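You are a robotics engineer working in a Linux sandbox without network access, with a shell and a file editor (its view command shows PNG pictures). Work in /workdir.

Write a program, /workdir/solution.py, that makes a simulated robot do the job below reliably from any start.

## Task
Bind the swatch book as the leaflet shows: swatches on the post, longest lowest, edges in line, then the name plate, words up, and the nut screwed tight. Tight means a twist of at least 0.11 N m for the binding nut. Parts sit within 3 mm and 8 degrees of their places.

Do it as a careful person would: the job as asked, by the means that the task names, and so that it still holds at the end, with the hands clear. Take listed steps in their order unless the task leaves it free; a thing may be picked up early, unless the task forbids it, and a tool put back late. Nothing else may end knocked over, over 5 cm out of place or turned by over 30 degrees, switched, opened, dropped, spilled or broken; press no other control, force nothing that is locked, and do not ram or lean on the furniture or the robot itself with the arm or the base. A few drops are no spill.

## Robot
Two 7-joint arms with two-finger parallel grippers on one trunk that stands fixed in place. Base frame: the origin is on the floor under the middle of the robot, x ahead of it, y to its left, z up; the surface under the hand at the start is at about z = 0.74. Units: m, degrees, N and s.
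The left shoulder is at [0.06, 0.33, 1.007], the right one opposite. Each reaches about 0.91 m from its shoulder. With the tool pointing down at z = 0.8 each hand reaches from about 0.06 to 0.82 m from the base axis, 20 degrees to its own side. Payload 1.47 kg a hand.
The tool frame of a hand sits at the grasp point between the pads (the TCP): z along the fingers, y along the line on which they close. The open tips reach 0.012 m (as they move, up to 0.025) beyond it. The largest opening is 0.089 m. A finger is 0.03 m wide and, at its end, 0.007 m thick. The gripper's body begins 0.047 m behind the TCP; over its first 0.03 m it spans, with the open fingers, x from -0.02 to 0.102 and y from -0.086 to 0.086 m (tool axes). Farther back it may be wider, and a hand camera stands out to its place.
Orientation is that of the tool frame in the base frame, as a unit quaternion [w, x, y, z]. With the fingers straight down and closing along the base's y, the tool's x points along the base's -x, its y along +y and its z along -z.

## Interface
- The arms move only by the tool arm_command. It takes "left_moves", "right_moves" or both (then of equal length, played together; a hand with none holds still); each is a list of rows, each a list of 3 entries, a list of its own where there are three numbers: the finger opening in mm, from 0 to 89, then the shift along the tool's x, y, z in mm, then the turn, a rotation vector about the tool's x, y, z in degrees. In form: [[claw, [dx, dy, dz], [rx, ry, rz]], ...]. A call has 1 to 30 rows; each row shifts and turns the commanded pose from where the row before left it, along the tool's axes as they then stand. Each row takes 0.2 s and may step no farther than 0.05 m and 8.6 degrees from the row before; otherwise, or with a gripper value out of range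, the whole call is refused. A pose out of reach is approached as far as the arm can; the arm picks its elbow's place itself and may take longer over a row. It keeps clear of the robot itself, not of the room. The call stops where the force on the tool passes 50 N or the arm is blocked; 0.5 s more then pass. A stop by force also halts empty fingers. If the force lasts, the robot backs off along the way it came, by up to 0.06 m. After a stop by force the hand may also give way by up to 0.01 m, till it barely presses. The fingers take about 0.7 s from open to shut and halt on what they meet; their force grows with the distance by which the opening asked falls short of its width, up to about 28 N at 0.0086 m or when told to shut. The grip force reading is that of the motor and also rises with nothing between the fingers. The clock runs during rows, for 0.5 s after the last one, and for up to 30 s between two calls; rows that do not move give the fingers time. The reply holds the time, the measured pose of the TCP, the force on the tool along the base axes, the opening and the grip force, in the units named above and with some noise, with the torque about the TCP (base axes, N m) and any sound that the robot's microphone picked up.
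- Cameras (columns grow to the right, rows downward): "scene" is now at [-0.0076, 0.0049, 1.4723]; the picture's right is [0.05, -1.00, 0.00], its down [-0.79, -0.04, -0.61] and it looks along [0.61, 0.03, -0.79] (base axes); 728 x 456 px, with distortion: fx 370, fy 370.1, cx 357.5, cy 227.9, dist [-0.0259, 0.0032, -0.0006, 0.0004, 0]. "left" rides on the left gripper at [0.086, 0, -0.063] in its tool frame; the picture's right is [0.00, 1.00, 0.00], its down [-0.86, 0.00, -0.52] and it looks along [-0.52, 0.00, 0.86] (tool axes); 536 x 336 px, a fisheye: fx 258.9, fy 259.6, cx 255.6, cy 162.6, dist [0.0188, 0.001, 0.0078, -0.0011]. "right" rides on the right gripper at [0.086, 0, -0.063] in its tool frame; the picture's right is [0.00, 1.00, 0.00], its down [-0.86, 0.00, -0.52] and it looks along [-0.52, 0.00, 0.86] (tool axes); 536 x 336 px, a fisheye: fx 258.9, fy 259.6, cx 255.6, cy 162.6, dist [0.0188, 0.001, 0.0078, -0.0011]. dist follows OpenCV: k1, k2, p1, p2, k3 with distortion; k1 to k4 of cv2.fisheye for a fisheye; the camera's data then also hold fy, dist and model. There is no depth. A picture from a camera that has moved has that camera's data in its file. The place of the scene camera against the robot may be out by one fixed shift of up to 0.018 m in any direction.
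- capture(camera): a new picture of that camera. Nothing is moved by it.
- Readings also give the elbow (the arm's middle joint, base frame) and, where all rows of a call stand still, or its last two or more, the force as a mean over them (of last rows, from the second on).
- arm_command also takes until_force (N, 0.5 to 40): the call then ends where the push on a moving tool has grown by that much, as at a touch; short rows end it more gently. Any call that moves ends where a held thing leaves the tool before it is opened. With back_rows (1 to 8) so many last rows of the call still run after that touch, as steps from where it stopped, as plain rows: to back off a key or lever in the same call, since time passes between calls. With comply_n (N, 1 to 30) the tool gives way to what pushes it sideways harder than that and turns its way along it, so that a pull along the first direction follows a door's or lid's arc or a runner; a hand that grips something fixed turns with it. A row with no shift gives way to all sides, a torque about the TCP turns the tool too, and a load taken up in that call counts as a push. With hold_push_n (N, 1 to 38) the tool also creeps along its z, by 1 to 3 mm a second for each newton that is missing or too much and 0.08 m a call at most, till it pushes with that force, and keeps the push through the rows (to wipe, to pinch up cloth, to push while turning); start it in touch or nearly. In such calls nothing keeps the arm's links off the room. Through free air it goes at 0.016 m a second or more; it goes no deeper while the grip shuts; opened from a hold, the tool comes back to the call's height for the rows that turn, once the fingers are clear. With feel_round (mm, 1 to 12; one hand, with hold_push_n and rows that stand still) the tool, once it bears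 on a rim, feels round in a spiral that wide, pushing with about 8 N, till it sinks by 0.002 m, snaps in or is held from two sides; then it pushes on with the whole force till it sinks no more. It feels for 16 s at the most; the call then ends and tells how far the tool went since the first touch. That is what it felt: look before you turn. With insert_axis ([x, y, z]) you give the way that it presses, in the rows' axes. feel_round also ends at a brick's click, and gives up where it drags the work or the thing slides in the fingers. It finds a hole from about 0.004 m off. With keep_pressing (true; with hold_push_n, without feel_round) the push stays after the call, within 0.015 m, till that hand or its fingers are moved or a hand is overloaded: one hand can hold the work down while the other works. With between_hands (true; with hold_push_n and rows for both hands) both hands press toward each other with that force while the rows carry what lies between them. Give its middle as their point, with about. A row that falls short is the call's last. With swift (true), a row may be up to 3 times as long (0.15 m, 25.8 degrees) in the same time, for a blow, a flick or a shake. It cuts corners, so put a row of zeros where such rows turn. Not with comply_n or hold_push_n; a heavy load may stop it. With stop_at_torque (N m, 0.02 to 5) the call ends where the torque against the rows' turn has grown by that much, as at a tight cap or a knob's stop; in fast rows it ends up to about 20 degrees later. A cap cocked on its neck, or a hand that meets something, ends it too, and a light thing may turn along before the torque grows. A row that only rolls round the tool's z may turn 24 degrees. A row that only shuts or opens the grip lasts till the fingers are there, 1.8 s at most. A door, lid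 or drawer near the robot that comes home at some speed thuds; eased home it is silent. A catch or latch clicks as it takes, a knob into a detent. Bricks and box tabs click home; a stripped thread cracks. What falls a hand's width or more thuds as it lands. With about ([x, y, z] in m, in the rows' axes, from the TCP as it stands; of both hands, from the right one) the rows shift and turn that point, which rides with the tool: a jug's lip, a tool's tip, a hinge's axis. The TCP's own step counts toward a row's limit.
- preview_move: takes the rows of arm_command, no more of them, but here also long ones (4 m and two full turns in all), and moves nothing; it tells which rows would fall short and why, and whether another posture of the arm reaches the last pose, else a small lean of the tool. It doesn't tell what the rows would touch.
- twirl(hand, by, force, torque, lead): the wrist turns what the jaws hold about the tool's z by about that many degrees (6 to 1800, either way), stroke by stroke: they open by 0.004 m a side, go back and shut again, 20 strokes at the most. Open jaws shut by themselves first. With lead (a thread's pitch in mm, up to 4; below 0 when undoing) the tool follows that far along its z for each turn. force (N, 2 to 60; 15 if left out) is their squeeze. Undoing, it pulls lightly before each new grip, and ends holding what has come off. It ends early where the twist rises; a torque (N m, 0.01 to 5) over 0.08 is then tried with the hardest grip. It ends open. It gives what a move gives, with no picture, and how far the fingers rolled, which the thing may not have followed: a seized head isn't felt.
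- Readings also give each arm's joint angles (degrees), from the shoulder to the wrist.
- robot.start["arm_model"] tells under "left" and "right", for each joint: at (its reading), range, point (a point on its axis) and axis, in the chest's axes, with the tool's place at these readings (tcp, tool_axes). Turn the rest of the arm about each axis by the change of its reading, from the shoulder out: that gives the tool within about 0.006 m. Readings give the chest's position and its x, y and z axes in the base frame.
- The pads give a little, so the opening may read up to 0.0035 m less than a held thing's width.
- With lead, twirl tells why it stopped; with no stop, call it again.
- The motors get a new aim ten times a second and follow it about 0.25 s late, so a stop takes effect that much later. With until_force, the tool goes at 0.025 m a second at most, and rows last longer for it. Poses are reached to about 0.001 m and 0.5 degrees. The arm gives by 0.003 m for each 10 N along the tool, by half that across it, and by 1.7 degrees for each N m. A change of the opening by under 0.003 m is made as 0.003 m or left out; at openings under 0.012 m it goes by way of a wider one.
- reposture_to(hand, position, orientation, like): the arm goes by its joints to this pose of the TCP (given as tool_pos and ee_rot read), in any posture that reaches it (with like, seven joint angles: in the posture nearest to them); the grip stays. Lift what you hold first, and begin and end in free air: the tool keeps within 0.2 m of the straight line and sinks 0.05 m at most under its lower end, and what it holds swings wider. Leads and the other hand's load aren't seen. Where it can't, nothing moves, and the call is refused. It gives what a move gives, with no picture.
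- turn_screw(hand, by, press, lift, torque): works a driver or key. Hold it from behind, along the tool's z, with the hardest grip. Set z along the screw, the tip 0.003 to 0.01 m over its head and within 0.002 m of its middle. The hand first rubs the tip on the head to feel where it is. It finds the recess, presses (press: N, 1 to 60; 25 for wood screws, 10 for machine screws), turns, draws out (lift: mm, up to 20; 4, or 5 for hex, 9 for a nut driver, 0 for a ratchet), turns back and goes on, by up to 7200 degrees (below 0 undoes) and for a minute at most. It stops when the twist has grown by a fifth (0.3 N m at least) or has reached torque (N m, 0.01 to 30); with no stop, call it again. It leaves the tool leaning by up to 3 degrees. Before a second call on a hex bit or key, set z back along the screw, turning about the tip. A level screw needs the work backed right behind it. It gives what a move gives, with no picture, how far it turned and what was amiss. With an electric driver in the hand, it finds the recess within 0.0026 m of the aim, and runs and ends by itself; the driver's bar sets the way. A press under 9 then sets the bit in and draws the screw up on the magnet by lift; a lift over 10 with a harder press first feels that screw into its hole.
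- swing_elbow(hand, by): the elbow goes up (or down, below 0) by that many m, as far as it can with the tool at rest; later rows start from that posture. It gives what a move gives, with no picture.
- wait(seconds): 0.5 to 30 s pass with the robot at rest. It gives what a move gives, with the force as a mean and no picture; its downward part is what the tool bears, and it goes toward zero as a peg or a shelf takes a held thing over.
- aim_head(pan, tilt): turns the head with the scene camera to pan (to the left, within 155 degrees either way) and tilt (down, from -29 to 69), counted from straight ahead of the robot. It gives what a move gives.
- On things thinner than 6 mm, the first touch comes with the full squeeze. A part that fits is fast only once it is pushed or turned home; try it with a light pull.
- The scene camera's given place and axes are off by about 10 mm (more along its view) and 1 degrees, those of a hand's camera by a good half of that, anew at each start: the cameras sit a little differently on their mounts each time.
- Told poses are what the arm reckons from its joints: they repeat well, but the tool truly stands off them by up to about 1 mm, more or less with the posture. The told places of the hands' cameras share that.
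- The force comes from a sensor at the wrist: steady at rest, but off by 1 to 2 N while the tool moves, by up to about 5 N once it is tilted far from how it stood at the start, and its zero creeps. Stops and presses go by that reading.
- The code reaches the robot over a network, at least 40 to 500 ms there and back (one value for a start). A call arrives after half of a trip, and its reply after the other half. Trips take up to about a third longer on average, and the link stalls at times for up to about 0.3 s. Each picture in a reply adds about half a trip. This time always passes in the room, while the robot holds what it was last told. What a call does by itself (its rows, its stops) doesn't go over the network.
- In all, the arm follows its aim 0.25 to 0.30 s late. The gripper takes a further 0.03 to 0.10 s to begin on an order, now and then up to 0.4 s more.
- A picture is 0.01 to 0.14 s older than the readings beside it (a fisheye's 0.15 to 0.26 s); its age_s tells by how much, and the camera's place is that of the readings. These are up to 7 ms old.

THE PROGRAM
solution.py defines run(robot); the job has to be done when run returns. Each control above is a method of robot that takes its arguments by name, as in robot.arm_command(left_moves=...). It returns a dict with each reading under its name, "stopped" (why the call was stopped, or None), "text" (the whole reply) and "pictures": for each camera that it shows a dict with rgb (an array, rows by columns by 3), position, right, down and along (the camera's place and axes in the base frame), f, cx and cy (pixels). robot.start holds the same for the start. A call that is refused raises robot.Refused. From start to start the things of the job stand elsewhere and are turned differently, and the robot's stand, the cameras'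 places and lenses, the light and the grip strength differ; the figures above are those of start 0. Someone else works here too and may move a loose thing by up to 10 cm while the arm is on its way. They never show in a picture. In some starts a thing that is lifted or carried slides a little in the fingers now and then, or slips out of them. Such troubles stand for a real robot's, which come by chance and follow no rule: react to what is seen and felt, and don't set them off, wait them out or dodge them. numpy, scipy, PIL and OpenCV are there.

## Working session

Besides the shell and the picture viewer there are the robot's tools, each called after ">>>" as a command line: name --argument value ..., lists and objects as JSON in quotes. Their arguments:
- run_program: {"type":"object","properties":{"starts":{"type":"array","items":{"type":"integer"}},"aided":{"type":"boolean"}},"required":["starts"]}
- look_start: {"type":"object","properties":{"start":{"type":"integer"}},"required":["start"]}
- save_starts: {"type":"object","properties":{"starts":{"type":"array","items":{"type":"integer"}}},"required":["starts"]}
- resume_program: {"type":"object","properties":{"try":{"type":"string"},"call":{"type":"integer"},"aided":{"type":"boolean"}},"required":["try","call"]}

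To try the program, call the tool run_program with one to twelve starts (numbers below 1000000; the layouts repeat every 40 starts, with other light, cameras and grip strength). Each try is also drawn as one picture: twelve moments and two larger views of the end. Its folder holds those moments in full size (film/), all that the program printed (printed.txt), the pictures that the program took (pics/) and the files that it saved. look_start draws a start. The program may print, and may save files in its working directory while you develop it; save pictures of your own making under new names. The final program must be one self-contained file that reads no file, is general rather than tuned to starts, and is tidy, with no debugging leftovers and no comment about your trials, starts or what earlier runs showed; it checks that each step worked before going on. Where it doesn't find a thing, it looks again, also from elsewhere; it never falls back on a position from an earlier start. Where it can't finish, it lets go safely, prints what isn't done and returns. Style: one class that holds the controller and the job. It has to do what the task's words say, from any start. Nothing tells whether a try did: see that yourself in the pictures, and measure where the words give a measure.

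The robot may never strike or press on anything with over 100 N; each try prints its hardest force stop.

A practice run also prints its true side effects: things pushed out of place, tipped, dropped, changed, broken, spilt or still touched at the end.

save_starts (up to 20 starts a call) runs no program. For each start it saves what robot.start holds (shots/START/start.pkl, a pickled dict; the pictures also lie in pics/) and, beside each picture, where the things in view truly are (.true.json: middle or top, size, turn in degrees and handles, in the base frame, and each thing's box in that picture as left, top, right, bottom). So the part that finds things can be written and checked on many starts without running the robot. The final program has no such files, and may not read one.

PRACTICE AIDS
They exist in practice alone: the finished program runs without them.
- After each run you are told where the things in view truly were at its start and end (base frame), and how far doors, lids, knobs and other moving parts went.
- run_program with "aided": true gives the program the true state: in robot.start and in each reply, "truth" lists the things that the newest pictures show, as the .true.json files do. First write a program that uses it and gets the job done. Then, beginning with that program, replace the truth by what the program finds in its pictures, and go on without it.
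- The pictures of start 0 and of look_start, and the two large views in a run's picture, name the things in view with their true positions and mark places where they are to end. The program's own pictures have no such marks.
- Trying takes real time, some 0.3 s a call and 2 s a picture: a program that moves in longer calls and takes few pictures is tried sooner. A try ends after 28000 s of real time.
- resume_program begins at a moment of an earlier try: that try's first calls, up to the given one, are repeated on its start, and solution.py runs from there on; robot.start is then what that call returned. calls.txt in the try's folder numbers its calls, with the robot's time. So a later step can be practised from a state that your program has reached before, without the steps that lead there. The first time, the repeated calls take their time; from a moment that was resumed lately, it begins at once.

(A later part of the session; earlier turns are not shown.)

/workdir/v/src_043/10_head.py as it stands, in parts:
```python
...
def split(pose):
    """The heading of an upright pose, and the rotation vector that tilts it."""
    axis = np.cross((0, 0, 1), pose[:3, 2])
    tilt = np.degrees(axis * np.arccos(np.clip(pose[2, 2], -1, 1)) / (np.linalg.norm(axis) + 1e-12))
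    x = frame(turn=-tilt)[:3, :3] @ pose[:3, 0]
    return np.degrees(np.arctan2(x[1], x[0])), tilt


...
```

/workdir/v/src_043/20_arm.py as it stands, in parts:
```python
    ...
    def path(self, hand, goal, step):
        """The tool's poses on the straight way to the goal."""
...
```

>>> run_program --starts '[153,154,155,156,157,158,159,120,125,128,131,138]'

```text
start 153: the program ran to its end; ended at 741 s after 405 calls; force stops 0; side effects: none; picture: runs/043_start153/film.png
truly, at the start (base frame, m): back board middle [0.698, 0.0, 0.762], turned -95.0 degrees; leather swatch middle [0.631, -0.242, 0.758], turned -91.0 degrees; leather swatch middle [0.525, 0.204, 0.758], turned -91.0 degrees; leather swatch middle [0.475, -0.238, 0.758], turned -91.0 degrees; leather swatch middle [0.681, 0.201, 0.758], turned -91.0 degrees; leather swatch middle [0.447, 0.205, 0.758], turned -91.0 degrees; leather swatch middle [0.709, -0.244, 0.758], turned -91.0 degrees; leather swatch middle [0.603, 0.202, 0.758], turned -91.0 degrees; leather swatch middle [0.553, -0.24, 0.758], turned -91.0 degrees; name plate middle [0.498, 0.04, 0.758], turned -74.0 degrees; binding nut middle [0.562, 0.047, 0.746], turned 79.0 degrees; swatch rest middle [0.564, 0.203, 0.748], turned -91.0 degrees; plate block middle [0.498, 0.04, 0.748], turned -74.0 degrees; swatch rest middle [0.592, -0.241, 0.748], turned -91.0 degrees; brown mailer left inner wall middle [0.59, -0.441, 0.741], turned to 0.0 degrees (shut 90.0, open 0.0)
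truly, at the end (base frame, m): back board middle [0.62, -0.046, 0.762], turned -104.0 degrees; leather swatch middle [0.623, -0.038, 0.746], turned -104.0 degrees; leather swatch middle [0.624, -0.031, 0.749], turned -104.0 degrees; leather swatch middle [0.626, -0.025, 0.752], turned -104.0 degrees; leather swatch middle [0.627, -0.018, 0.755], turned -104.0 degrees; leather swatch middle [0.629, -0.012, 0.758], turned -104.0 degrees; leather swatch middle [0.631, -0.006, 0.761], turned -104.0 degrees; leather swatch middle [0.632, 0.0, 0.764], turned -104.0 degrees; leather swatch middle [0.634, 0.006, 0.767], turned -104.0 degrees; name plate middle [0.635, 0.013, 0.771], turned -104.0 degrees; binding nut middle [0.637, 0.021, 0.779], turned 34.0 degrees; brown mailer left front ear middle [0.506, -0.521, 0.741], turned to -0.0 degrees (shut 90.0, open 0.0); brown mailer left wall top middle [0.59, -0.475, 0.741], turned to 0.0 degrees (shut 90.0, open 0.0); brown mailer left inner wall middle [0.59, -0.441, 0.741], turned to 0.0 degrees (shut 90.0, open 0.0); brown mailer left outer wall middle [0.59, -0.51, 0.741], turned to -0.0 degrees (shut 90.0, open 0.0); pronged buckle middle [0.61, 0.57, 0.762], turned -2.0 degrees
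truly, parts that move: brown mailer left inner wall turns from 90 (shut) to 0 (open) degrees: 0 at the start, 0 to 0 on the way, 0 at the end; brown mailer left front ear turns from 90 (shut) to 0 (open) degrees: -0 at the start, -0 to -0 on the way, -0 at the end; brown mailer left wall top turns from 90 (shut) to 0 (open) degrees: 0 at the start, 0 to 0 on the way, 0 at the end; brown mailer left outer wall turns from 90 (shut) to 0 (open) degrees: -0 at the start, -0 to -0 on the way, -0 at the end; brown mailer front wall turns from 90 (shut) to 0 (open) degrees: 0 at the start, 0 to 0 on the way, 0 at the end; brown mailer left back ear turns from 90 (shut) to 0 (open) degrees: 0 at the start, 0 to 0 on the way, 0 at the end
The book is bound; the nut bore a twist of 0.23 N m.

start 154: the program ran to its end; ended at 744 s after 406 calls; force stops 0; side effects: none; picture: runs/043_start154/film.png
truly, at the start (base frame, m): back board middle [0.543, 0.017, 0.762], turned 180.0 degrees; leather swatch middle [0.553, -0.141, 0.758], turned -92.0 degrees; leather swatch middle [0.452, 0.249, 0.758], turned -84.0 degrees; leather swatch middle [0.397, -0.135, 0.758], turned -92.0 degrees; leather swatch middle [0.608, 0.265, 0.758], turned -84.0 degrees; leather swatch middle [0.375, 0.241, 0.758], turned -84.0 degrees; leather swatch middle [0.631, -0.144, 0.758], turned -92.0 degrees; leather swatch middle [0.53, 0.257, 0.758], turned -84.0 degrees; leather swatch middle [0.475, -0.138, 0.758], turned -92.0 degrees; name plate middle [0.456, 0.097, 0.758], turned -91.0 degrees; binding nut middle [0.586, 0.129, 0.746], turned -15.0 degrees; swatch rest middle [0.514, -0.14, 0.748], turned -92.0 degrees; swatch rest middle [0.491, 0.253,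 0.748], turned -84.0 degrees; plate block middle [0.456, 0.097, 0.748], turned -91.0 degrees; brown mailer left inner wall middle [0.49, -0.391, 0.741], turned to 0.0 degrees (shut 90.0, open 0.0); brown mailer left wall top middle [0.49, -0.425, 0.741], turned to 0.0 degrees (shut 90.0, open 0.0)
truly, at the end (base frame, m): back board middle [0.453, 0.003, 0.762], turned 179.0 degrees; leather swatch middle [0.462, 0.002, 0.746], turned -180.0 degrees; leather swatch middle [0.468, 0.003, 0.749], turned 180.0 degrees; leather swatch middle [0.475, 0.003, 0.752], turned 180.0 degrees; leather swatch middle [0.481, 0.002, 0.755], turned 180.0 degrees; leather swatch middle [0.488, 0.002, 0.758], turned 180.0 degrees; leather swatch middle [0.495, 0.002, 0.761], turned 180.0 degrees; leather swatch middle [0.501, 0.002, 0.764], turned 179.0 degrees; leather swatch middle [0.508, 0.002, 0.767], turned 179.0 degrees; name plate middle [0.515, 0.002, 0.771], turned 179.0 degrees; binding nut middle [0.523, 0.002, 0.779], turned -116.0 degrees; brown mailer left outer wall middle [0.49, -0.46, 0.741], turned to -0.0 degrees (shut 90.0, open 0.0); brown mailer left front ear middle [0.406, -0.471, 0.741], turned to -0.0 degrees (shut 90.0, open 0.0); brown mailer left wall top middle [0.49, -0.425, 0.741], turned to 0.0 degrees (shut 90.0, open 0.0); brown mailer left inner wall middle [0.49, -0.391, 0.741], turned to 0.0 degrees (shut 90.0, open 0.0); brown mailer left back ear middle [0.574, -0.471, 0.741], turned to 0.0 degrees (shut 90.0, open 0.0)
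truly, parts that move: brown mailer left inner wall turns from 90 (shut) to 0 (open) degrees: 0 at the start, 0 to 0 on the way, 0 at the end; brown mailer left wall top turns from 90 (shut) to 0 (open) degrees: 0 at the start, 0 to 0 on the way, 0 at the end; brown mailer left outer wall turns from 90 (shut) to 0 (open) degrees: -0 at the start, -0 to -0 on the way, -0 at the end; brown mailer left front ear turns from 90 (shut) to 0 (open) degrees: -0 at the start, -0 to -0 on the way, -0 at the end; brown mailer left back ear turns from 90 (shut) to 0 (open) degrees: 0 at the start, 0 to 0 on the way, 0 at the end
The book is bound; the nut bore a twist of 0.16 N m.

start 155: the program ran to its end; ended at 920 s after 479 calls; force stops 0; side effects: none; picture: runs/043_start155/film.png
truly, at the start (base frame, m): back board middle [0.7, 0.005, 0.762], turned -5.0 degrees; leather swatch middle [0.684, -0.19, 0.758], turned -92.0 degrees; leather swatch middle [0.639, 0.169, 0.758], turned -92.0 degrees; leather swatch middle [0.528, -0.184, 0.758], turned -92.0 degrees; leather swatch middle [0.795, 0.164, 0.758], turned -92.0 degrees; leather swatch middle [0.561, 0.172, 0.758], turned -92.0 degrees; leather swatch middle [0.762, -0.193, 0.758], turned -92.0 degrees; leather swatch middle [0.717, 0.167, 0.758], turned -92.0 degrees; leather swatch middle [0.606, -0.187, 0.758], turned -92.0 degrees; name plate middle [0.522, -0.034, 0.758], turned -89.0 degrees; binding nut middle [0.464, -0.143, 0.746], turned 32.0 degrees; plate block middle [0.522, -0.034, 0.748], turned -89.0 degrees; swatch rest middle [0.678, 0.168, 0.748], turned -92.0 degrees; swatch rest middle [0.645, -0.188, 0.748], turned -92.0 degrees; brown mailer left inner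 wall middle [0.64, -0.441, 0.741], turned to 0.0 degrees (shut 90.0, open 0.0); brown mailer left front ear middle [0.556, -0.521, 0.741], turned to -0.0 degrees (shut 90.0, open 0.0)
truly, at the end (base frame, m): back board middle [0.65, 0.008, 0.762], turned -4.0 degrees; leather swatch middle [0.641, 0.009, 0.746], turned -4.0 degrees; leather swatch middle [0.635, 0.009, 0.749], turned -4.0 degrees; leather swatch middle [0.628, 0.009, 0.752], turned -4.0 degrees; leather swatch middle [0.621, 0.01, 0.755], turned -4.0 degrees; leather swatch middle [0.615, 0.01, 0.758], turned -4.0 degrees; leather swatch middle [0.609, 0.011, 0.761], turned -4.0 degrees; leather swatch middle [0.602, 0.011, 0.764], turned -4.0 degrees; leather swatch middle [0.596, 0.012, 0.767], turned -4.0 degrees; name plate middle [0.589, 0.012, 0.771], turned -4.0 degrees; binding nut middle [0.581, 0.013, 0.779], turned 88.0 degrees; brown mailer left front ear middle [0.556, -0.521, 0.741], turned to -0.0 degrees (shut 90.0, open 0.0); brown mailer left wall top middle [0.64, -0.475, 0.741], turned to 0.0 degrees (shut 90.0, open 0.0); brown mailer left inner wall middle [0.64, -0.441, 0.741], turned to 0.0 degrees (shut 90.0, open 0.0); brown mailer left outer wall middle [0.64, -0.51, 0.741], turned to -0.0 degrees (shut 90.0, open 0.0); brown mailer front wall middle [0.555, -0.63, 0.741], turned to 0.0 degrees (shut 90.0, open 0.0)
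truly, parts that move: brown mailer left inner wall turns from 90 (shut) to 0 (open) degrees: 0 at the start, 0 to 0 on the way, 0 at the end; brown mailer left front ear turns from 90 (shut) to 0 (open) degrees: -0 at the start, -0 to -0 on the way, -0 at the end; brown mailer left wall top turns from 90 (shut) to 0 (open) degrees: 0 at the start, 0 to 0 on the way, 0 at the end; brown mailer left outer wall turns from 90 (shut) to 0 (open) degrees: -0 at the start, -0 to -0 on the way, -0 at the end; brown mailer front wall turns from 90 (shut) to 0 (open) degrees: 0 at the start, 0 to 0 on the way, 0 at the end
The book is bound; the nut bore a twist of 0.29 N m.

start 156: the program ran to its end; ended at 979 s after 480 calls; force stops 0; side effects: none; picture: runs/043_start156/film.png
truly, at the start (base frame, m): back board middle [0.673, 0.045, 0.762], turned 121.0 degrees; leather swatch middle [0.699, -0.206, 0.758], turned -112.0 degrees; leather swatch middle [0.578, 0.239, 0.758], turned -87.0 degrees; leather swatch middle [0.554, -0.148, 0.758], turned -112.0 degrees; leather swatch middle [0.734, 0.247, 0.758], turned -87.0 degrees; leather swatch middle [0.5, 0.235, 0.758], turned -87.0 degrees; leather swatch middle [0.771, -0.235, 0.758], turned -112.0 degrees; leather swatch middle [0.656, 0.243, 0.758], turned -87.0 degrees; leather swatch middle [0.626, -0.177, 0.758], turned -112.0 degrees; name plate middle [0.537, 0.031, 0.758], turned -61.0 degrees; binding nut middle [0.786, 0.078, 0.746], turned 125.0 degrees; swatch rest middle [0.662, -0.191, 0.748], turned -112.0 degrees; brown mailer left inner wall middle [0.64, -0.391, 0.741], turned to 0.0 degrees (shut 90.0, open 0.0); plate block middle [0.537, 0.031, 0.748], turned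 -61.0 degrees; brown mailer left wall top middle [0.64, -0.425, 0.741], turned to 0.0 degrees (shut 90.0, open 0.0); swatch rest middle [0.617, 0.241, 0.748], turned -87.0 degrees
truly, at the end (base frame, m): back board middle [0.631, 0.026, 0.762], turned 77.0 degrees; leather swatch middle [0.63, 0.018, 0.746], turned 77.0 degrees; leather swatch middle [0.628, 0.011, 0.749], turned 77.0 degrees; leather swatch middle [0.626, 0.004, 0.752], turned 77.0 degrees; leather swatch middle [0.625, -0.002, 0.755], turned 77.0 degrees; leather swatch middle [0.624, -0.008, 0.758], turned 77.0 degrees; leather swatch middle [0.622, -0.014, 0.761], turned 77.0 degrees; leather swatch middle [0.621, -0.021, 0.764], turned 77.0 degrees; leather swatch middle [0.619, -0.028, 0.767], turned 77.0 degrees; name plate middle [0.617, -0.034, 0.771], turned 77.0 degrees; binding nut middle [0.616, -0.042, 0.779], turned -26.0 degrees; brown mailer left front ear middle [0.556, -0.471, 0.741], turned to -0.0 degrees (shut 90.0, open 0.0); brown mailer front wall middle [0.555, -0.58, 0.741], turned to 0.0 degrees (shut 90.0, open 0.0); brown mailer left outer wall middle [0.64, -0.46, 0.741], turned to -0.0 degrees (shut 90.0, open 0.0); brown mailer left wall top middle [0.64, -0.425, 0.741], turned to 0.0 degrees (shut 90.0, open 0.0); brown mailer left inner wall middle [0.64, -0.391, 0.741], turned to 0.0 degrees (shut 90.0, open 0.0)
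truly, parts that move: brown mailer left inner wall turns from 90 (shut) to 0 (open) degrees: 0 at the start, 0 to 0 on the way, 0 at the end; brown mailer left wall top turns from 90 (shut) to 0 (open) degrees: 0 at the start, 0 to 0 on the way, 0 at the end; brown mailer left front ear turns from 90 (shut) to 0 (open) degrees: -0 at the start, -0 to -0 on the way, -0 at the end; brown mailer front wall turns from 90 (shut) to 0 (open) degrees: 0 at the start, 0 to 0 on the way, 0 at the end; brown mailer left outer wall turns from 90 (shut) to 0 (open) degrees: -0 at the start, -0 to -0 on the way, -0 at the end; brown mailer left back ear turns from 90 (shut) to 0 (open) degrees: 0 at the start, 0 to 0 on the way, 0 at the end; brown mailer left lid wing turns from 90 (shut) to 0 (open) degrees: 0 at the start, 0 to 0 on the way, 0 at the end
The book is bound; the nut bore a twist of 0.29 N m.

start 157: the program ran to its end; ended at 921 s after 484 calls; force stops 0; side effects: none; picture: runs/043_start157/film.png
truly, at the start (base frame, m): back board middle [0.667, -0.045, 0.762], turned 59.0 degrees; leather swatch middle [0.609, -0.256, 0.758], turned -92.0 degrees; leather swatch middle [0.561, 0.2, 0.758], turned -94.0 degrees; leather swatch middle [0.453, -0.25, 0.758], turned -92.0 degrees; leather swatch middle [0.717, 0.188, 0.758], turned -94.0 degrees; leather swatch middle [0.483, 0.206, 0.758], turned -94.0 degrees; leather swatch middle [0.687, -0.259, 0.758], turned -92.0 degrees; leather swatch middle [0.639, 0.194, 0.758], turned -94.0 degrees; leather swatch middle [0.531, -0.253, 0.758], turned -92.0 degrees; name plate middle [0.473, -0.044, 0.758], turned -86.0 degrees; binding nut middle [0.564, -0.113, 0.746], turned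 29.0 degrees; plate block middle [0.473, -0.044, 0.748], turned -86.0 degrees; swatch rest middle [0.6, 0.197, 0.748], turned -94.0 degrees; swatch rest middle [0.57, -0.254, 0.748], turned -92.0 degrees; brown mailer left inner wall middle [0.59, -0.441, 0.741], turned to 0.0 degrees (shut 90.0, open 0.0); brown mailer left wall top middle [0.59, -0.475, 0.741], turned to 0.0 degrees (shut 90.0, open 0.0)
truly, at the end (base frame, m): back board middle [0.611, -0.004, 0.762], turned 61.0 degrees; leather swatch middle [0.607, -0.012, 0.746], turned 61.0 degrees; leather swatch middle [0.604, -0.017, 0.749], turned 62.0 degrees; leather swatch middle [0.601, -0.023, 0.752], turned 62.0 degrees; leather swatch middle [0.598, -0.029, 0.755], turned 62.0 degrees; leather swatch middle [0.595, -0.035, 0.758], turned 62.0 degrees; leather swatch middle [0.592, -0.04, 0.761], turned 62.0 degrees; leather swatch middle [0.588, -0.046, 0.764], turned 61.0 degrees; leather swatch middle [0.585, -0.052, 0.767], turned 61.0 degrees; name plate middle [0.582, -0.059, 0.771], turned 62.0 degrees; binding nut middle [0.577, -0.066, 0.779], turned 6.0 degrees; brown mailer left front ear middle [0.506, -0.521, 0.741], turned to -0.0 degrees (shut 90.0, open 0.0); brown mailer left wall top middle [0.59, -0.475, 0.741], turned to 0.0 degrees (shut 90.0, open 0.0); brown mailer left inner wall middle [0.59, -0.441, 0.741], turned to 0.0 degrees (shut 90.0, open 0.0); brown mailer left outer wall middle [0.59, -0.51, 0.741], turned to -0.0 degrees (shut 90.0, open 0.0); pronged buckle middle [0.61, 0.57, 0.762], turned -2.0 degrees
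truly, parts that move: brown mailer left inner wall turns from 90 (shut) to 0 (open) degrees: 0 at the start, 0 to 0 on the way, 0 at the end; brown mailer left wall top turns from 90 (shut) to 0 (open) degrees: 0 at the start, 0 to 0 on the way, 0 at the end; brown mailer left front ear turns from 90 (shut) to 0 (open) degrees: -0 at the start, -0 to -0 on the way, -0 at the end; brown mailer left outer wall turns from 90 (shut) to 0 (open) degrees: -0 at the start, -0 to -0 on the way, -0 at the end; brown mailer front wall turns from 90 (shut) to 0 (open) degrees: 0 at the start, 0 to 0 on the way, 0 at the end; brown mailer left back ear turns from 90 (shut) to 0 (open) degrees: 0 at the start, 0 to 0 on the way, 0 at the end
The book is bound; the nut bore a twist of 0.29 N m.

start 158: the program ran to its end; ended at 729 s after 393 calls; force stops 0; side effects: none; picture: runs/043_start158/film.png
truly, at the start (base frame, m): back board middle [0.584, 0.035, 0.762], turned -112.0 degrees; leather swatch middle [0.564, -0.19, 0.758], turned -72.0 degrees; leather swatch middle [0.476, 0.238, 0.758], turned -93.0 degrees; leather swatch middle [0.416, -0.238, 0.758], turned -72.0 degrees; leather swatch middle [0.632, 0.23, 0.758], turned -93.0 degrees; leather swatch middle [0.399, 0.243, 0.758], turned -93.0 degrees; leather swatch middle [0.638, -0.166, 0.758], turned -72.0 degrees; leather swatch middle [0.554, 0.234, 0.758], turned -93.0 degrees; leather swatch middle [0.49, -0.214, 0.758], turned -72.0 degrees; name plate middle [0.417, -0.016, 0.758], turned -63.0 degrees; binding nut middle [0.429, 0.099, 0.746], turned 175.0 degrees; plate block middle [0.417, -0.016, 0.748], turned -63.0 degrees; swatch rest middle [0.527, -0.202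, 0.748], turned -72.0 degrees; swatch rest middle [0.515, 0.236, 0.748], turned -93.0 degrees; brown mailer left inner wall middle [0.54, -0.391, 0.741], turned to 0.0 degrees (shut 90.0, open 0.0); brown mailer left wall top middle [0.54, -0.425, 0.741], turned to 0.0 degrees (shut 90.0, open 0.0)
truly, at the end (base frame, m): back board middle [0.522, 0.0, 0.762], turned -113.0 degrees; leather swatch middle [0.526, 0.008, 0.746], turned -112.0 degrees; leather swatch middle [0.528, 0.014, 0.749], turned -113.0 degrees; leather swatch middle [0.53, 0.02, 0.752], turned -112.0 degrees; leather swatch middle [0.533, 0.026, 0.755], turned -112.0 degrees; leather swatch middle [0.535, 0.032, 0.758], turned -112.0 degrees; leather swatch middle [0.538, 0.038, 0.761], turned -112.0 degrees; leather swatch middle [0.54, 0.044, 0.764], turned -112.0 degrees; leather swatch middle [0.543, 0.05, 0.767], turned -112.0 degrees; name plate middle [0.545, 0.057, 0.771], turned -113.0 degrees; binding nut middle [0.549, 0.064, 0.779], turned 153.0 degrees; brown mailer left front ear middle [0.456, -0.471, 0.741], turned to -0.0 degrees (shut 90.0, open 0.0); brown mailer left outer wall middle [0.54, -0.46, 0.741], turned to -0.0 degrees (shut 90.0, open 0.0); brown mailer left wall top middle [0.54, -0.425, 0.741], turned to 0.0 degrees (shut 90.0, open 0.0); brown mailer left inner wall middle [0.54, -0.391, 0.741], turned to 0.0 degrees (shut 90.0, open 0.0); brown mailer front wall middle [0.455, -0.58, 0.741], turned to 0.0 degrees (shut 90.0, open 0.0)
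truly, parts that move: brown mailer left inner wall turns from 90 (shut) to 0 (open) degrees: 0 at the start, 0 to 0 on the way, 0 at the end; brown mailer left wall top turns from 90 (shut) to 0 (open) degrees: 0 at the start, 0 to 0 on the way, 0 at the end; brown mailer left front ear turns from 90 (shut) to 0 (open) degrees: -0 at the start, -0 to -0 on the way, -0 at the end; brown mailer left outer wall turns from 90 (shut) to 0 (open) degrees: -0 at the start, -0 to -0 on the way, -0 at the end; brown mailer front wall turns from 90 (shut) to 0 (open) degrees: 0 at the start, 0 to 0 on the way, 0 at the end
The book is bound; the nut bore a twist of 0.23 N m.

start 159: the program ran to its end; ended at 836 s after 443 calls; force stops 0; side effects: none; picture: runs/043_start159/film.png
truly, at the start (base frame, m): back board middle [0.673, -0.12, 0.762], turned -14.0 degrees; leather swatch middle [0.598, -0.313, 0.758], turned -100.0 degrees; leather swatch middle [0.527, 0.099, 0.758], turned -93.0 degrees; leather swatch middle [0.445, -0.285, 0.758], turned -100.0 degrees; leather swatch middle [0.683, 0.092, 0.758], turned -93.0 degrees; leather swatch middle [0.449, 0.103, 0.758], turned -93.0 degrees; leather swatch middle [0.675, -0.327, 0.758], turned -100.0 degrees; leather swatch middle [0.605, 0.096, 0.758], turned -93.0 degrees; leather swatch middle [0.521, -0.299, 0.758], turned -100.0 degrees; name plate middle [0.47, -0.056, 0.758], turned -93.0 degrees; binding nut middle [0.749, 0.049, 0.746], turned 131.0 degrees; swatch rest middle [0.56, -0.306, 0.748], turned -100.0 degrees; swatch rest middle [0.566, 0.098, 0.748], turned -93.0 degrees; plate block middle [0.47, -0.056, 0.748], turned -93.0 degrees; brown mailer left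 inner wall middle [0.59, -0.541, 0.741], turned to 0.0 degrees (shut 90.0, open 0.0); brown mailer left wall top middle [0.59, -0.575, 0.741], turned to 0.0 degrees (shut 90.0, open 0.0)
truly, at the end (base frame, m): back board middle [0.616, -0.049, 0.762], turned -4.0 degrees; leather swatch middle [0.607, -0.049, 0.746], turned -4.0 degrees; leather swatch middle [0.6, -0.048, 0.749], turned -4.0 degrees; leather swatch middle [0.594, -0.048, 0.752], turned -4.0 degrees; leather swatch middle [0.587, -0.047, 0.755], turned -4.0 degrees; leather swatch middle [0.581, -0.047, 0.758], turned -4.0 degrees; leather swatch middle [0.574, -0.046, 0.761], turned -4.0 degrees; leather swatch middle [0.568, -0.046, 0.764], turned -4.0 degrees; leather swatch middle [0.561, -0.046, 0.767], turned -4.0 degrees; name plate middle [0.554, -0.045, 0.771], turned -4.0 degrees; binding nut middle [0.546, -0.044, 0.779], turned 152.0 degrees; pronged buckle middle [0.61, 0.47, 0.762], turned -2.0 degrees; pronged buckle middle [0.61, 0.53, 0.762], turned 2.0 degrees; brown mailer left inner wall middle [0.59, -0.541, 0.741], turned to 0.0 degrees (shut 90.0, open 0.0); brown mailer left front ear middle [0.506, -0.621, 0.741], turned to -0.0 degrees (shut 90.0, open 0.0); brown mailer left wall top middle [0.59, -0.575, 0.741], turned to 0.0 degrees (shut 90.0, open 0.0)
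truly, parts that move: brown mailer left inner wall turns from 90 (shut) to 0 (open) degrees: 0 at the start, 0 to 0 on the way, 0 at the end; brown mailer left wall top turns from 90 (shut) to 0 (open) degrees: 0 at the start, 0 to 0 on the way, 0 at the end; brown mailer left front ear turns from 90 (shut) to 0 (open) degrees: -0 at the start, -0 to -0 on the way, -0 at the end
The book is bound; the nut bore a twist of 0.21 N m.

start 120: the program ran to its end; ended at 752 s after 390 calls; force stops 0; side effects: none; picture: runs/043_start120/film.png
truly, at the start (base frame, m): back board middle [0.586, 0.029, 0.762], turned 91.0 degrees; leather swatch middle [0.592, -0.173, 0.758], turned -94.0 degrees; leather swatch middle [0.521, 0.235, 0.758], turned -90.0 degrees; leather swatch middle [0.436, -0.161, 0.758], turned -94.0 degrees; leather swatch middle [0.677, 0.235, 0.758], turned -90.0 degrees; leather swatch middle [0.443, 0.234, 0.758], turned -90.0 degrees; leather swatch middle [0.67, -0.179, 0.758], turned -94.0 degrees; leather swatch middle [0.599, 0.235, 0.758], turned -90.0 degrees; leather swatch middle [0.514, -0.167, 0.758], turned -94.0 degrees; name plate middle [0.483, 0.108, 0.758], turned -96.0 degrees; binding nut middle [0.457, -0.002, 0.746], turned 173.0 degrees; swatch rest middle [0.56, 0.235, 0.748], turned -90.0 degrees; plate block middle [0.483, 0.108, 0.748], turned -96.0 degrees; swatch rest middle [0.553, -0.17, 0.748], turned -94.0 degrees; brown mailer left inner wall middle [0.59, -0.391, 0.741], turned to 0.0 degrees (shut 90.0, open 0.0); brown mailer left wall top middle [0.59, -0.425, 0.741], turned to 0.0 degrees (shut 90.0, open 0.0)
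truly, at the end (base frame, m): back board middle [0.582, 0.029, 0.762], turned 91.0 degrees; leather swatch middle [0.582, 0.019, 0.746], turned 91.0 degrees; leather swatch middle [0.583, 0.013, 0.749], turned 91.0 degrees; leather swatch middle [0.583, 0.007, 0.752], turned 91.0 degrees; leather swatch middle [0.583, 0.0, 0.755], turned 91.0 degrees; leather swatch middle [0.583, -0.006, 0.758], turned 91.0 degrees; leather swatch middle [0.583, -0.013, 0.761], turned 91.0 degrees; leather swatch middle [0.583, -0.019, 0.764], turned 91.0 degrees; leather swatch middle [0.583, -0.026, 0.767], turned 91.0 degrees; name plate middle [0.583, -0.033, 0.771], turned 91.0 degrees; binding nut middle [0.584, -0.041, 0.779], turned 98.0 degrees; brown mailer left front ear middle [0.506, -0.471, 0.741], turned to -0.0 degrees (shut 90.0, open 0.0); brown mailer front wall middle [0.505, -0.58, 0.741], turned to 0.0 degrees (shut 90.0, open 0.0); brown mailer left outer wall middle [0.59, -0.46, 0.741], turned to -0.0 degrees (shut 90.0, open 0.0); brown mailer left wall top middle [0.59, -0.425, 0.741], turned to 0.0 degrees (shut 90.0, open 0.0); brown mailer left inner wall middle [0.59, -0.391, 0.741], turned to 0.0 degrees (shut 90.0, open 0.0)
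truly, parts that move: brown mailer left inner wall turns from 90 (shut) to 0 (open) degrees: 0 at the start, 0 to 0 on the way, 0 at the end; brown mailer left wall top turns from 90 (shut) to 0 (open) degrees: 0 at the start, 0 to 0 on the way, 0 at the end; brown mailer left front ear turns from 90 (shut) to 0 (open) degrees: -0 at the start, -0 to -0 on the way, -0 at the end; brown mailer front wall turns from 90 (shut) to 0 (open) degrees: 0 at the start, 0 to 0 on the way, 0 at the end; brown mailer left outer wall turns from 90 (shut) to 0 (open) degrees: -0 at the start, -0 to -0 on the way, -0 at the end
The book is bound; the nut bore a twist of 0.20 N m.

start 125: the program ran to its end; ended at 766 s after 399 calls; force stops 0; side effects: none; picture: runs/043_start125/film.png
truly, at the start (base frame, m): back board middle [0.694, 0.049, 0.762], turned -132.0 degrees; leather swatch middle [0.711, -0.212, 0.758], turned -93.0 degrees; leather swatch middle [0.621, 0.256, 0.758], turned -91.0 degrees; leather swatch middle [0.555, -0.205, 0.758], turned -93.0 degrees; leather swatch middle [0.777, 0.254, 0.758], turned -91.0 degrees; leather swatch middle [0.543, 0.258, 0.758], turned -91.0 degrees; leather swatch middle [0.789, -0.216, 0.758], turned -93.0 degrees; leather swatch middle [0.699, 0.255, 0.758], turned -91.0 degrees; leather swatch middle [0.633, -0.209, 0.758], turned -93.0 degrees; name plate middle [0.516, 0.064, 0.758], turned -108.0 degrees; binding nut middle [0.551, -0.068, 0.746], turned 117.0 degrees; plate block middle [0.516, 0.064, 0.748], turned -108.0 degrees; swatch rest middle [0.66, 0.256, 0.748], turned -91.0 degrees; swatch rest middle [0.672, -0.21, 0.748], turned -93.0 degrees; brown mailer left inner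 wall middle [0.64, -0.391, 0.741], turned to 0.0 degrees (shut 90.0, open 0.0); brown mailer left front ear middle [0.556, -0.471, 0.741], turned to -0.0 degrees (shut 90.0, open 0.0)
truly, at the end (base frame, m): back board middle [0.623, -0.017, 0.762], turned -84.0 degrees; leather swatch middle [0.622, -0.008, 0.746], turned -84.0 degrees; leather swatch middle [0.621, -0.002, 0.749], turned -84.0 degrees; leather swatch middle [0.62, 0.005, 0.752], turned -84.0 degrees; leather swatch middle [0.619, 0.011, 0.755], turned -84.0 degrees; leather swatch middle [0.619, 0.017, 0.758], turned -84.0 degrees; leather swatch middle [0.618, 0.024, 0.761], turned -84.0 degrees; leather swatch middle [0.617, 0.03, 0.764], turned -84.0 degrees; leather swatch middle [0.616, 0.037, 0.767], turned -84.0 degrees; name plate middle [0.616, 0.044, 0.771], turned -84.0 degrees; binding nut middle [0.615, 0.053, 0.779], turned -6.0 degrees; brown mailer left front ear middle [0.556, -0.471, 0.741], turned to -0.0 degrees (shut 90.0, open 0.0); brown mailer front wall middle [0.555, -0.58, 0.741], turned to 0.0 degrees (shut 90.0, open 0.0); brown mailer left outer wall middle [0.64, -0.46, 0.741], turned to -0.0 degrees (shut 90.0, open 0.0); brown mailer left wall top middle [0.64, -0.425, 0.741], turned to 0.0 degrees (shut 90.0, open 0.0); brown mailer left inner wall middle [0.64, -0.391, 0.741], turned to 0.0 degrees (shut 90.0, open 0.0)
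truly, parts that move: brown mailer left inner wall turns from 90 (shut) to 0 (open) degrees: 0 at the start, 0 to 0 on the way, 0 at the end; brown mailer left front ear turns from 90 (shut) to 0 (open) degrees: -0 at the start, -0 to -0 on the way, -0 at the end; brown mailer front wall turns from 90 (shut) to 0 (open) degrees: 0 at the start, 0 to 0 on the way, 0 at the end; brown mailer left outer wall turns from 90 (shut) to 0 (open) degrees: -0 at the start, -0 to -0 on the way, -0 at the end; brown mailer left wall top turns from 90 (shut) to 0 (open) degrees: 0 at the start, 0 to 0 on the way, 0 at the end; brown mailer left back ear turns from 90 (shut) to 0 (open) degrees: 0 at the start, 0 to 0 on the way, 0 at the end; brown mailer left lid wing turns from 90 (shut) to 0 (open) degrees: 0 at the start, 0 to 0 on the way, 0 at the end
The book is bound; the nut bore a twist of 0.23 N m.

start 128: the program ran to its end; ended at 783 s after 420 calls; force stops 0; side effects: none; picture: runs/043_start128/film.png
truly, at the start (base frame, m): back board middle [0.702, 0.006, 0.762], turned -84.0 degrees; leather swatch middle [0.67, -0.206, 0.758], turned -86.0 degrees; leather swatch middle [0.626, 0.261, 0.758], turned -88.0 degrees; leather swatch middle [0.514, -0.217, 0.758], turned -86.0 degrees; leather swatch middle [0.782, 0.268, 0.758], turned -88.0 degrees; leather swatch middle [0.548, 0.258, 0.758], turned -88.0 degrees; leather swatch middle [0.748, -0.201, 0.758], turned -86.0 degrees; leather swatch middle [0.704, 0.264, 0.758], turned -88.0 degrees; leather swatch middle [0.592, -0.212, 0.758], turned -86.0 degrees; name plate middle [0.549, 0.057, 0.758], turned -124.0 degrees; binding nut middle [0.47, 0.203, 0.746], turned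 104.0 degrees; plate block middle [0.549, 0.057, 0.748], turned -124.0 degrees; swatch rest middle [0.665, 0.263, 0.748], turned -88.0 degrees; swatch rest middle [0.631, -0.209, 0.748], turned -86.0 degrees
truly, at the end (base frame, m): back board middle [0.578, -0.041, 0.762], turned -1.0 degrees; leather swatch middle [0.568, -0.041, 0.746], turned -1.0 degrees; leather swatch middle [0.562, -0.04, 0.749], turned -1.0 degrees; leather swatch middle [0.555, -0.04, 0.752], turned -1.0 degrees; leather swatch middle [0.549, -0.04, 0.755], turned -1.0 degrees; leather swatch middle [0.542, -0.04, 0.758], turned -1.0 degrees; leather swatch middle [0.536, -0.04, 0.761], turned -1.0 degrees; leather swatch middle [0.529, -0.04, 0.764], turned -1.0 degrees; leather swatch middle [0.523, -0.04, 0.767], turned -1.0 degrees; name plate middle [0.516, -0.04, 0.771], turned -1.0 degrees; binding nut middle [0.508, -0.04, 0.779], turned 18.0 degrees; brown mailer left front ear middle [0.556, -0.471, 0.741], turned to -0.0 degrees (shut 90.0, open 0.0); brown mailer front wall middle [0.555, -0.58, 0.741], turned to 0.0 degrees (shut 90.0, open 0.0); brown mailer left outer wall middle [0.64, -0.46, 0.741], turned to -0.0 degrees (shut 90.0, open 0.0); brown mailer left wall top middle [0.64, -0.425, 0.741], turned to 0.0 degrees (shut 90.0, open 0.0); brown mailer left inner wall middle [0.64, -0.391, 0.741], turned to 0.0 degrees (shut 90.0, open 0.0)
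truly, parts that move: brown mailer left front ear turns from 90 (shut) to 0 (open) degrees: -0 at the start, -0 to -0 on the way, -0 at the end; brown mailer front wall turns from 90 (shut) to 0 (open) degrees: 0 at the start, 0 to 0 on the way, 0 at the end; brown mailer left outer wall turns from 90 (shut) to 0 (open) degrees: -0 at the start, -0 to -0 on the way, -0 at the end; brown mailer left wall top turns from 90 (shut) to 0 (open) degrees: 0 at the start, 0 to 0 on the way, 0 at the end; brown mailer left inner wall turns from 90 (shut) to 0 (open) degrees: 0 at the start, 0 to 0 on the way, 0 at the end; brown mailer left back ear turns from 90 (shut) to 0 (open) degrees: 0 at the start, 0 to 0 on the way, 0 at the end
The book is bound; the nut bore a twist of 0.22 N m.

start 131: the program ran to its end; ended at 676 s after 405 calls; force stops 0; side effects: none; picture: runs/043_start131/film.png
truly, at the start (base frame, m): back board middle [0.622, -0.032, 0.762], turned -131.0 degrees; leather swatch middle [0.552, -0.229, 0.758], turned -96.0 degrees; leather swatch middle [0.514, 0.193, 0.758], turned -95.0 degrees; leather swatch middle [0.397, -0.213, 0.758], turned -96.0 degrees; leather swatch middle [0.669, 0.179, 0.758], turned -95.0 degrees; leather swatch middle [0.436, 0.2, 0.758], turned -95.0 degrees; leather swatch middle [0.63, -0.237, 0.758], turned -96.0 degrees; leather swatch middle [0.592, 0.186, 0.758], turned -95.0 degrees; leather swatch middle [0.475, -0.221, 0.758], turned -96.0 degrees; name plate middle [0.429, 0.026, 0.758], turned -81.0 degrees; binding nut middle [0.499, -0.062, 0.746], turned -62.0 degrees; swatch rest middle [0.553, 0.189, 0.748], turned -95.0 degrees; plate block middle [0.429, 0.026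, 0.748], turned -81.0 degrees; swatch rest middle [0.514, -0.225, 0.748], turned -96.0 degrees; brown mailer left inner wall middle [0.54, -0.441, 0.741], turned to 0.0 degrees (shut 90.0, open 0.0)
truly, at the end (base frame, m): back board middle [0.596, -0.037, 0.762], turned -121.0 degrees; leather swatch middle [0.601, -0.03, 0.746], turned -120.0 degrees; leather swatch middle [0.604, -0.024, 0.749], turned -121.0 degrees; leather swatch middle [0.607, -0.019, 0.752], turned -120.0 degrees; leather swatch middle [0.611, -0.013, 0.755], turned -120.0 degrees; leather swatch middle [0.614, -0.007, 0.758], turned -120.0 degrees; leather swatch middle [0.617, -0.002, 0.761], turned -120.0 degrees; leather swatch middle [0.621, 0.004, 0.764], turned -121.0 degrees; leather swatch middle [0.624, 0.009, 0.767], turned -121.0 degrees; name plate middle [0.627, 0.015, 0.771], turned -120.0 degrees; binding nut middle [0.632, 0.023, 0.779], turned -141.0 degrees; brown mailer left front ear middle [0.456, -0.521, 0.741], turned to -0.0 degrees (shut 90.0, open 0.0); brown mailer left wall top middle [0.54, -0.475, 0.741], turned to 0.0 degrees (shut 90.0, open 0.0); brown mailer left inner wall middle [0.54, -0.441, 0.741], turned to 0.0 degrees (shut 90.0, open 0.0); brown mailer left outer wall middle [0.54, -0.51, 0.741], turned to -0.0 degrees (shut 90.0, open 0.0); pronged buckle middle [0.56, 0.57, 0.762], turned -2.0 degrees
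truly, parts that move: brown mailer left inner wall turns from 90 (shut) to 0 (open) degrees: 0 at the start, 0 to 0 on the way, 0 at the end; brown mailer left front ear turns from 90 (shut) to 0 (open) degrees: -0 at the start, -0 to -0 on the way, -0 at the end; brown mailer left wall top turns from 90 (shut) to 0 (open) degrees: 0 at the start, 0 to 0 on the way, 0 at the end; brown mailer left outer wall turns from 90 (shut) to 0 (open) degrees: -0 at the start, -0 to -0 on the way, -0 at the end; brown mailer front wall turns from 90 (shut) to 0 (open) degrees: 0 at the start, 0 to 0 on the way, 0 at the end
The book is bound; the nut bore a twist of 0.22 N m.

start 138: the program ran to its end; ended at 914 s after 439 calls; force stops 0; side effects: none; picture: runs/043_start138/film.png
truly, at the start (base frame, m): back board middle [0.686, 0.088, 0.762], turned -98.0 degrees; leather swatch middle [0.642, -0.135, 0.758], turned -101.0 degrees; leather swatch middle [0.569, 0.317, 0.758], turned -94.0 degrees; leather swatch middle [0.488, -0.107, 0.758], turned -101.0 degrees; leather swatch middle [0.725, 0.307, 0.758], turned -94.0 degrees; leather swatch middle [0.491, 0.322, 0.758], turned -94.0 degrees; leather swatch middle [0.718, -0.15, 0.758], turned -101.0 degrees; leather swatch middle [0.647, 0.312, 0.758], turned -94.0 degrees; leather swatch middle [0.565, -0.121, 0.758], turned -101.0 degrees; name plate middle [0.512, 0.088, 0.758], turned -77.0 degrees; binding nut middle [0.6, 0.196, 0.746], turned 5.0 degrees; swatch rest middle [0.603, -0.128, 0.748], turned -101.0 degrees; plate block middle [0.512, 0.088, 0.748], turned -77.0 degrees; brown mailer left inner wall middle [0.59, -0.341, 0.741], turned to 0.0 degrees (shut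 90.0, open 0.0); swatch rest middle [0.608, 0.315, 0.748], turned -94.0 degrees; brown mailer left wall top middle [0.59, -0.375, 0.741], turned to 0.0 degrees (shut 90.0, open 0.0)
truly, at the end (base frame, m): back board middle [0.635, 0.023, 0.762], turned 0.0 degrees; leather swatch middle [0.626, 0.023, 0.746], turned -1.0 degrees; leather swatch middle [0.62, 0.023, 0.749], turned -1.0 degrees; leather swatch middle [0.614, 0.023, 0.752], turned -1.0 degrees; leather swatch middle [0.607, 0.023, 0.755], turned -1.0 degrees; leather swatch middle [0.601, 0.023, 0.758], turned -1.0 degrees; leather swatch middle [0.594, 0.024, 0.761], turned -1.0 degrees; leather swatch middle [0.587, 0.024, 0.764], turned -1.0 degrees; leather swatch middle [0.581, 0.024, 0.767], turned -1.0 degrees; name plate middle [0.574, 0.024, 0.771], turned -1.0 degrees; binding nut middle [0.565, 0.024, 0.779], turned -118.0 degrees; brown mailer left front ear middle [0.506, -0.421, 0.741], turned to -0.0 degrees (shut 90.0, open 0.0); brown mailer front wall middle [0.505, -0.53, 0.741], turned to 0.0 degrees (shut 90.0, open 0.0); brown mailer left outer wall middle [0.59, -0.41, 0.741], turned to -0.0 degrees (shut 90.0, open 0.0); brown mailer middle [0.59, -0.53, 0.741], turned -90.0 degrees; brown mailer left wall top middle [0.59, -0.375, 0.741], turned to 0.0 degrees (shut 90.0, open 0.0)
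truly, parts that move: brown mailer left inner wall turns from 90 (shut) to 0 (open) degrees: 0 at the start, 0 to 0 on the way, 0 at the end; brown mailer left wall top turns from 90 (shut) to 0 (open) degrees: 0 at the start, 0 to 0 on the way, 0 at the end; brown mailer left front ear turns from 90 (shut) to 0 (open) degrees: -0 at the start, -0 to -0 on the way, -0 at the end; brown mailer left outer wall turns from 90 (shut) to 0 (open) degrees: -0 at the start, -0 to -0 on the way, -0 at the end; brown mailer front wall turns from 90 (shut) to 0 (open) degrees: 0 at the start, 0 to 0 on the way, 0 at the end; brown mailer left back ear turns from 90 (shut) to 0 (open) degrees: 0 at the start, 0 to 0 on the way, 0 at the end; brown mailer left lid wing turns from 90 (shut) to 0 (open) degrees: 0 at the start, 0 to 0 on the way, 0 at the end
The book is bound; the nut bore a twist of 0.21 N m.
```

View /workdir/runs/043_start154/film.png

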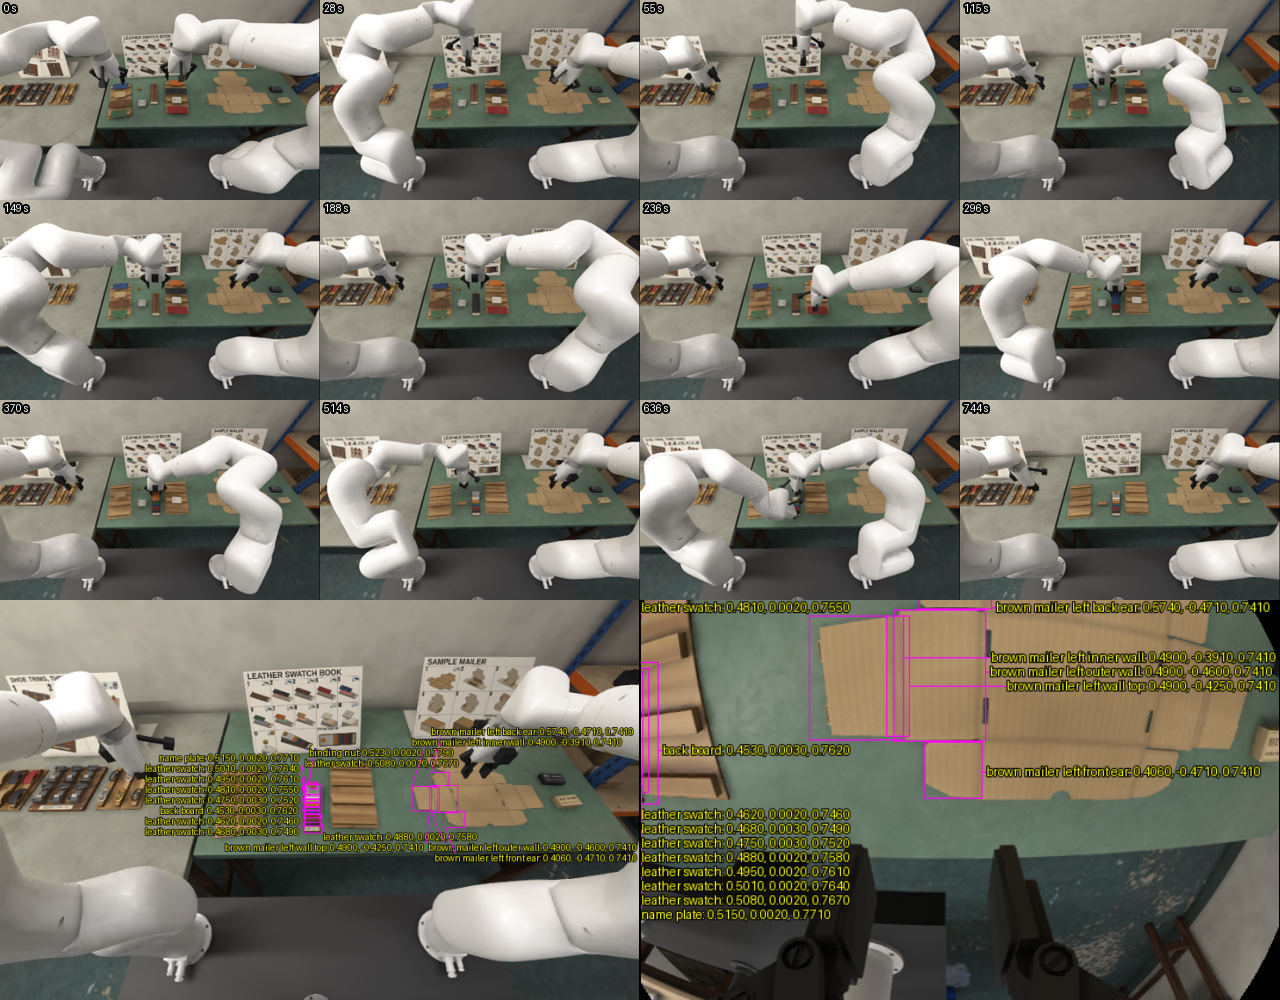

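```bash
cd /workdir; tail -62 runs/043_start154/calls.txt | awk '{printf "%s:%s:%s  ", $1,$2,substr($4,1,3)} END {print ""}'; ls runs/043_start154/pics | tail -4; ls runs/043_start154/film; for s in 153 154 155 156 157 158 159 120 125 128 131 138; do echo $s $(grep -c capture runs/043_start$s/calls.txt); done
```

```text
345:637.0:arm  346:640.3:arm  347:641.5:arm  348:644.4:arm  349:645.4:arm  350:646.7:arm  351:649.9:arm  352:651.1:arm  353:654.1:arm  354:654.9:arm  355:656.2:arm  356:659.8:arm  357:661.1:arm  358:664.0:arm  359:665.3:arm  360:668.2:arm  361:669.4:arm  362:672.4:arm  363:673.3:arm  364:674.5:arm  365:677.8:arm  366:679.0:arm  367:681.9:arm  368:683.2:arm  369:686.5:arm  370:687.7:arm  371:690.7:arm  372:691.7:arm  373:693.0:arm  374:695.0:arm  375:696.2:arm  376:698.1:arm  377:698.9:arm  378:700.2:arm  379:701.0:arm  380:702.0:arm  381:702.8:arm  382:703.7:arm  383:704.5:arm  384:705.4:arm  385:706.2:arm  386:707.1:arm  387:708.1:arm  388:709.0:arm  389:709.8:arm  390:710.7:arm  391:711.5:arm  392:712.4:arm  393:713.2:arm  394:714.1:arm  395:715.3:arm  396:716.4:arm  397:717.6:arm  398:724.3:arm  399:727.9:arm  400:734.7:rep  401:736.7:arm  402:736.9:cap  403:738.6:arm  404:739.5:arm  405:740.7:arm  406:743.6:arm  
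370_right.json
370_right.png
448_right.json
448_right.png
00_0s.png
01_28s.png
02_55s.png
03_115s.png
04_149s.png
05_188s.png
06_236s.png
07_296s.png
08_370s.png
09_514s.png
10_636s.png
11_744s.png
153 49
154 50
155 54
156 58
157 62
158 49
159 50
120 48
125 49
128 49
131 50
138 49
```

```bash
cd /workdir && cp solution.py v/final_043.py && cat > solution.py <<'E'
def run(robot):
    s = robot.start
    z = s["right_torque"][2]
    def nut(r):
        return [(x['name'][:4], x['yaw'], x['centre'][2]) for x in r.get('truth') or [] if x['name'] in ('binding nut', 'back board')]
    s = robot.arm_command(right_moves=[[0, [0, 0, 0], [0, 0, 0]]] * 2)
    print('zero', z, s['right_gripper_force'], s['right_gripper_width'], nut(robot.capture(camera='right')))
    for i in range(16):
        s = robot.arm_command(right_moves=[[0, [0, 0, 0], [0, 0, 6]]])
        print(i, round(s['right_torque'][2] - z, 3), s['right_contact_force'], s['right_gripper_force'], s['right_gripper_width'], nut(robot.capture(camera='right')) if i % 2 else '')
E
python3 - <<'E'
import cv2,glob,numpy as np,os
ims=[]
for s in (153,154,155,156,157,158,159,120,125,128,131,138):
    f=sorted(glob.glob(f'/workdir/runs/043_start{s}/pics/*.png'),key=lambda p:int(os.path.basename(p).split('_')[0]))[-1]
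    im=cv2.imread(f)[20:270,155:355]; im=cv2.resize(im,None,fx=1.3,fy=1.3,interpolation=cv2.INTER_CUBIC)
    cv2.putText(im,str(s),(3,16),0,.55,(0,255,255),2);ims.append(im)
cv2.imwrite('/workdir/v/ends043.png',np.vstack([np.hstack(ims[:6]),np.hstack(ims[6:])]))
E
```

```text
(no output)
```

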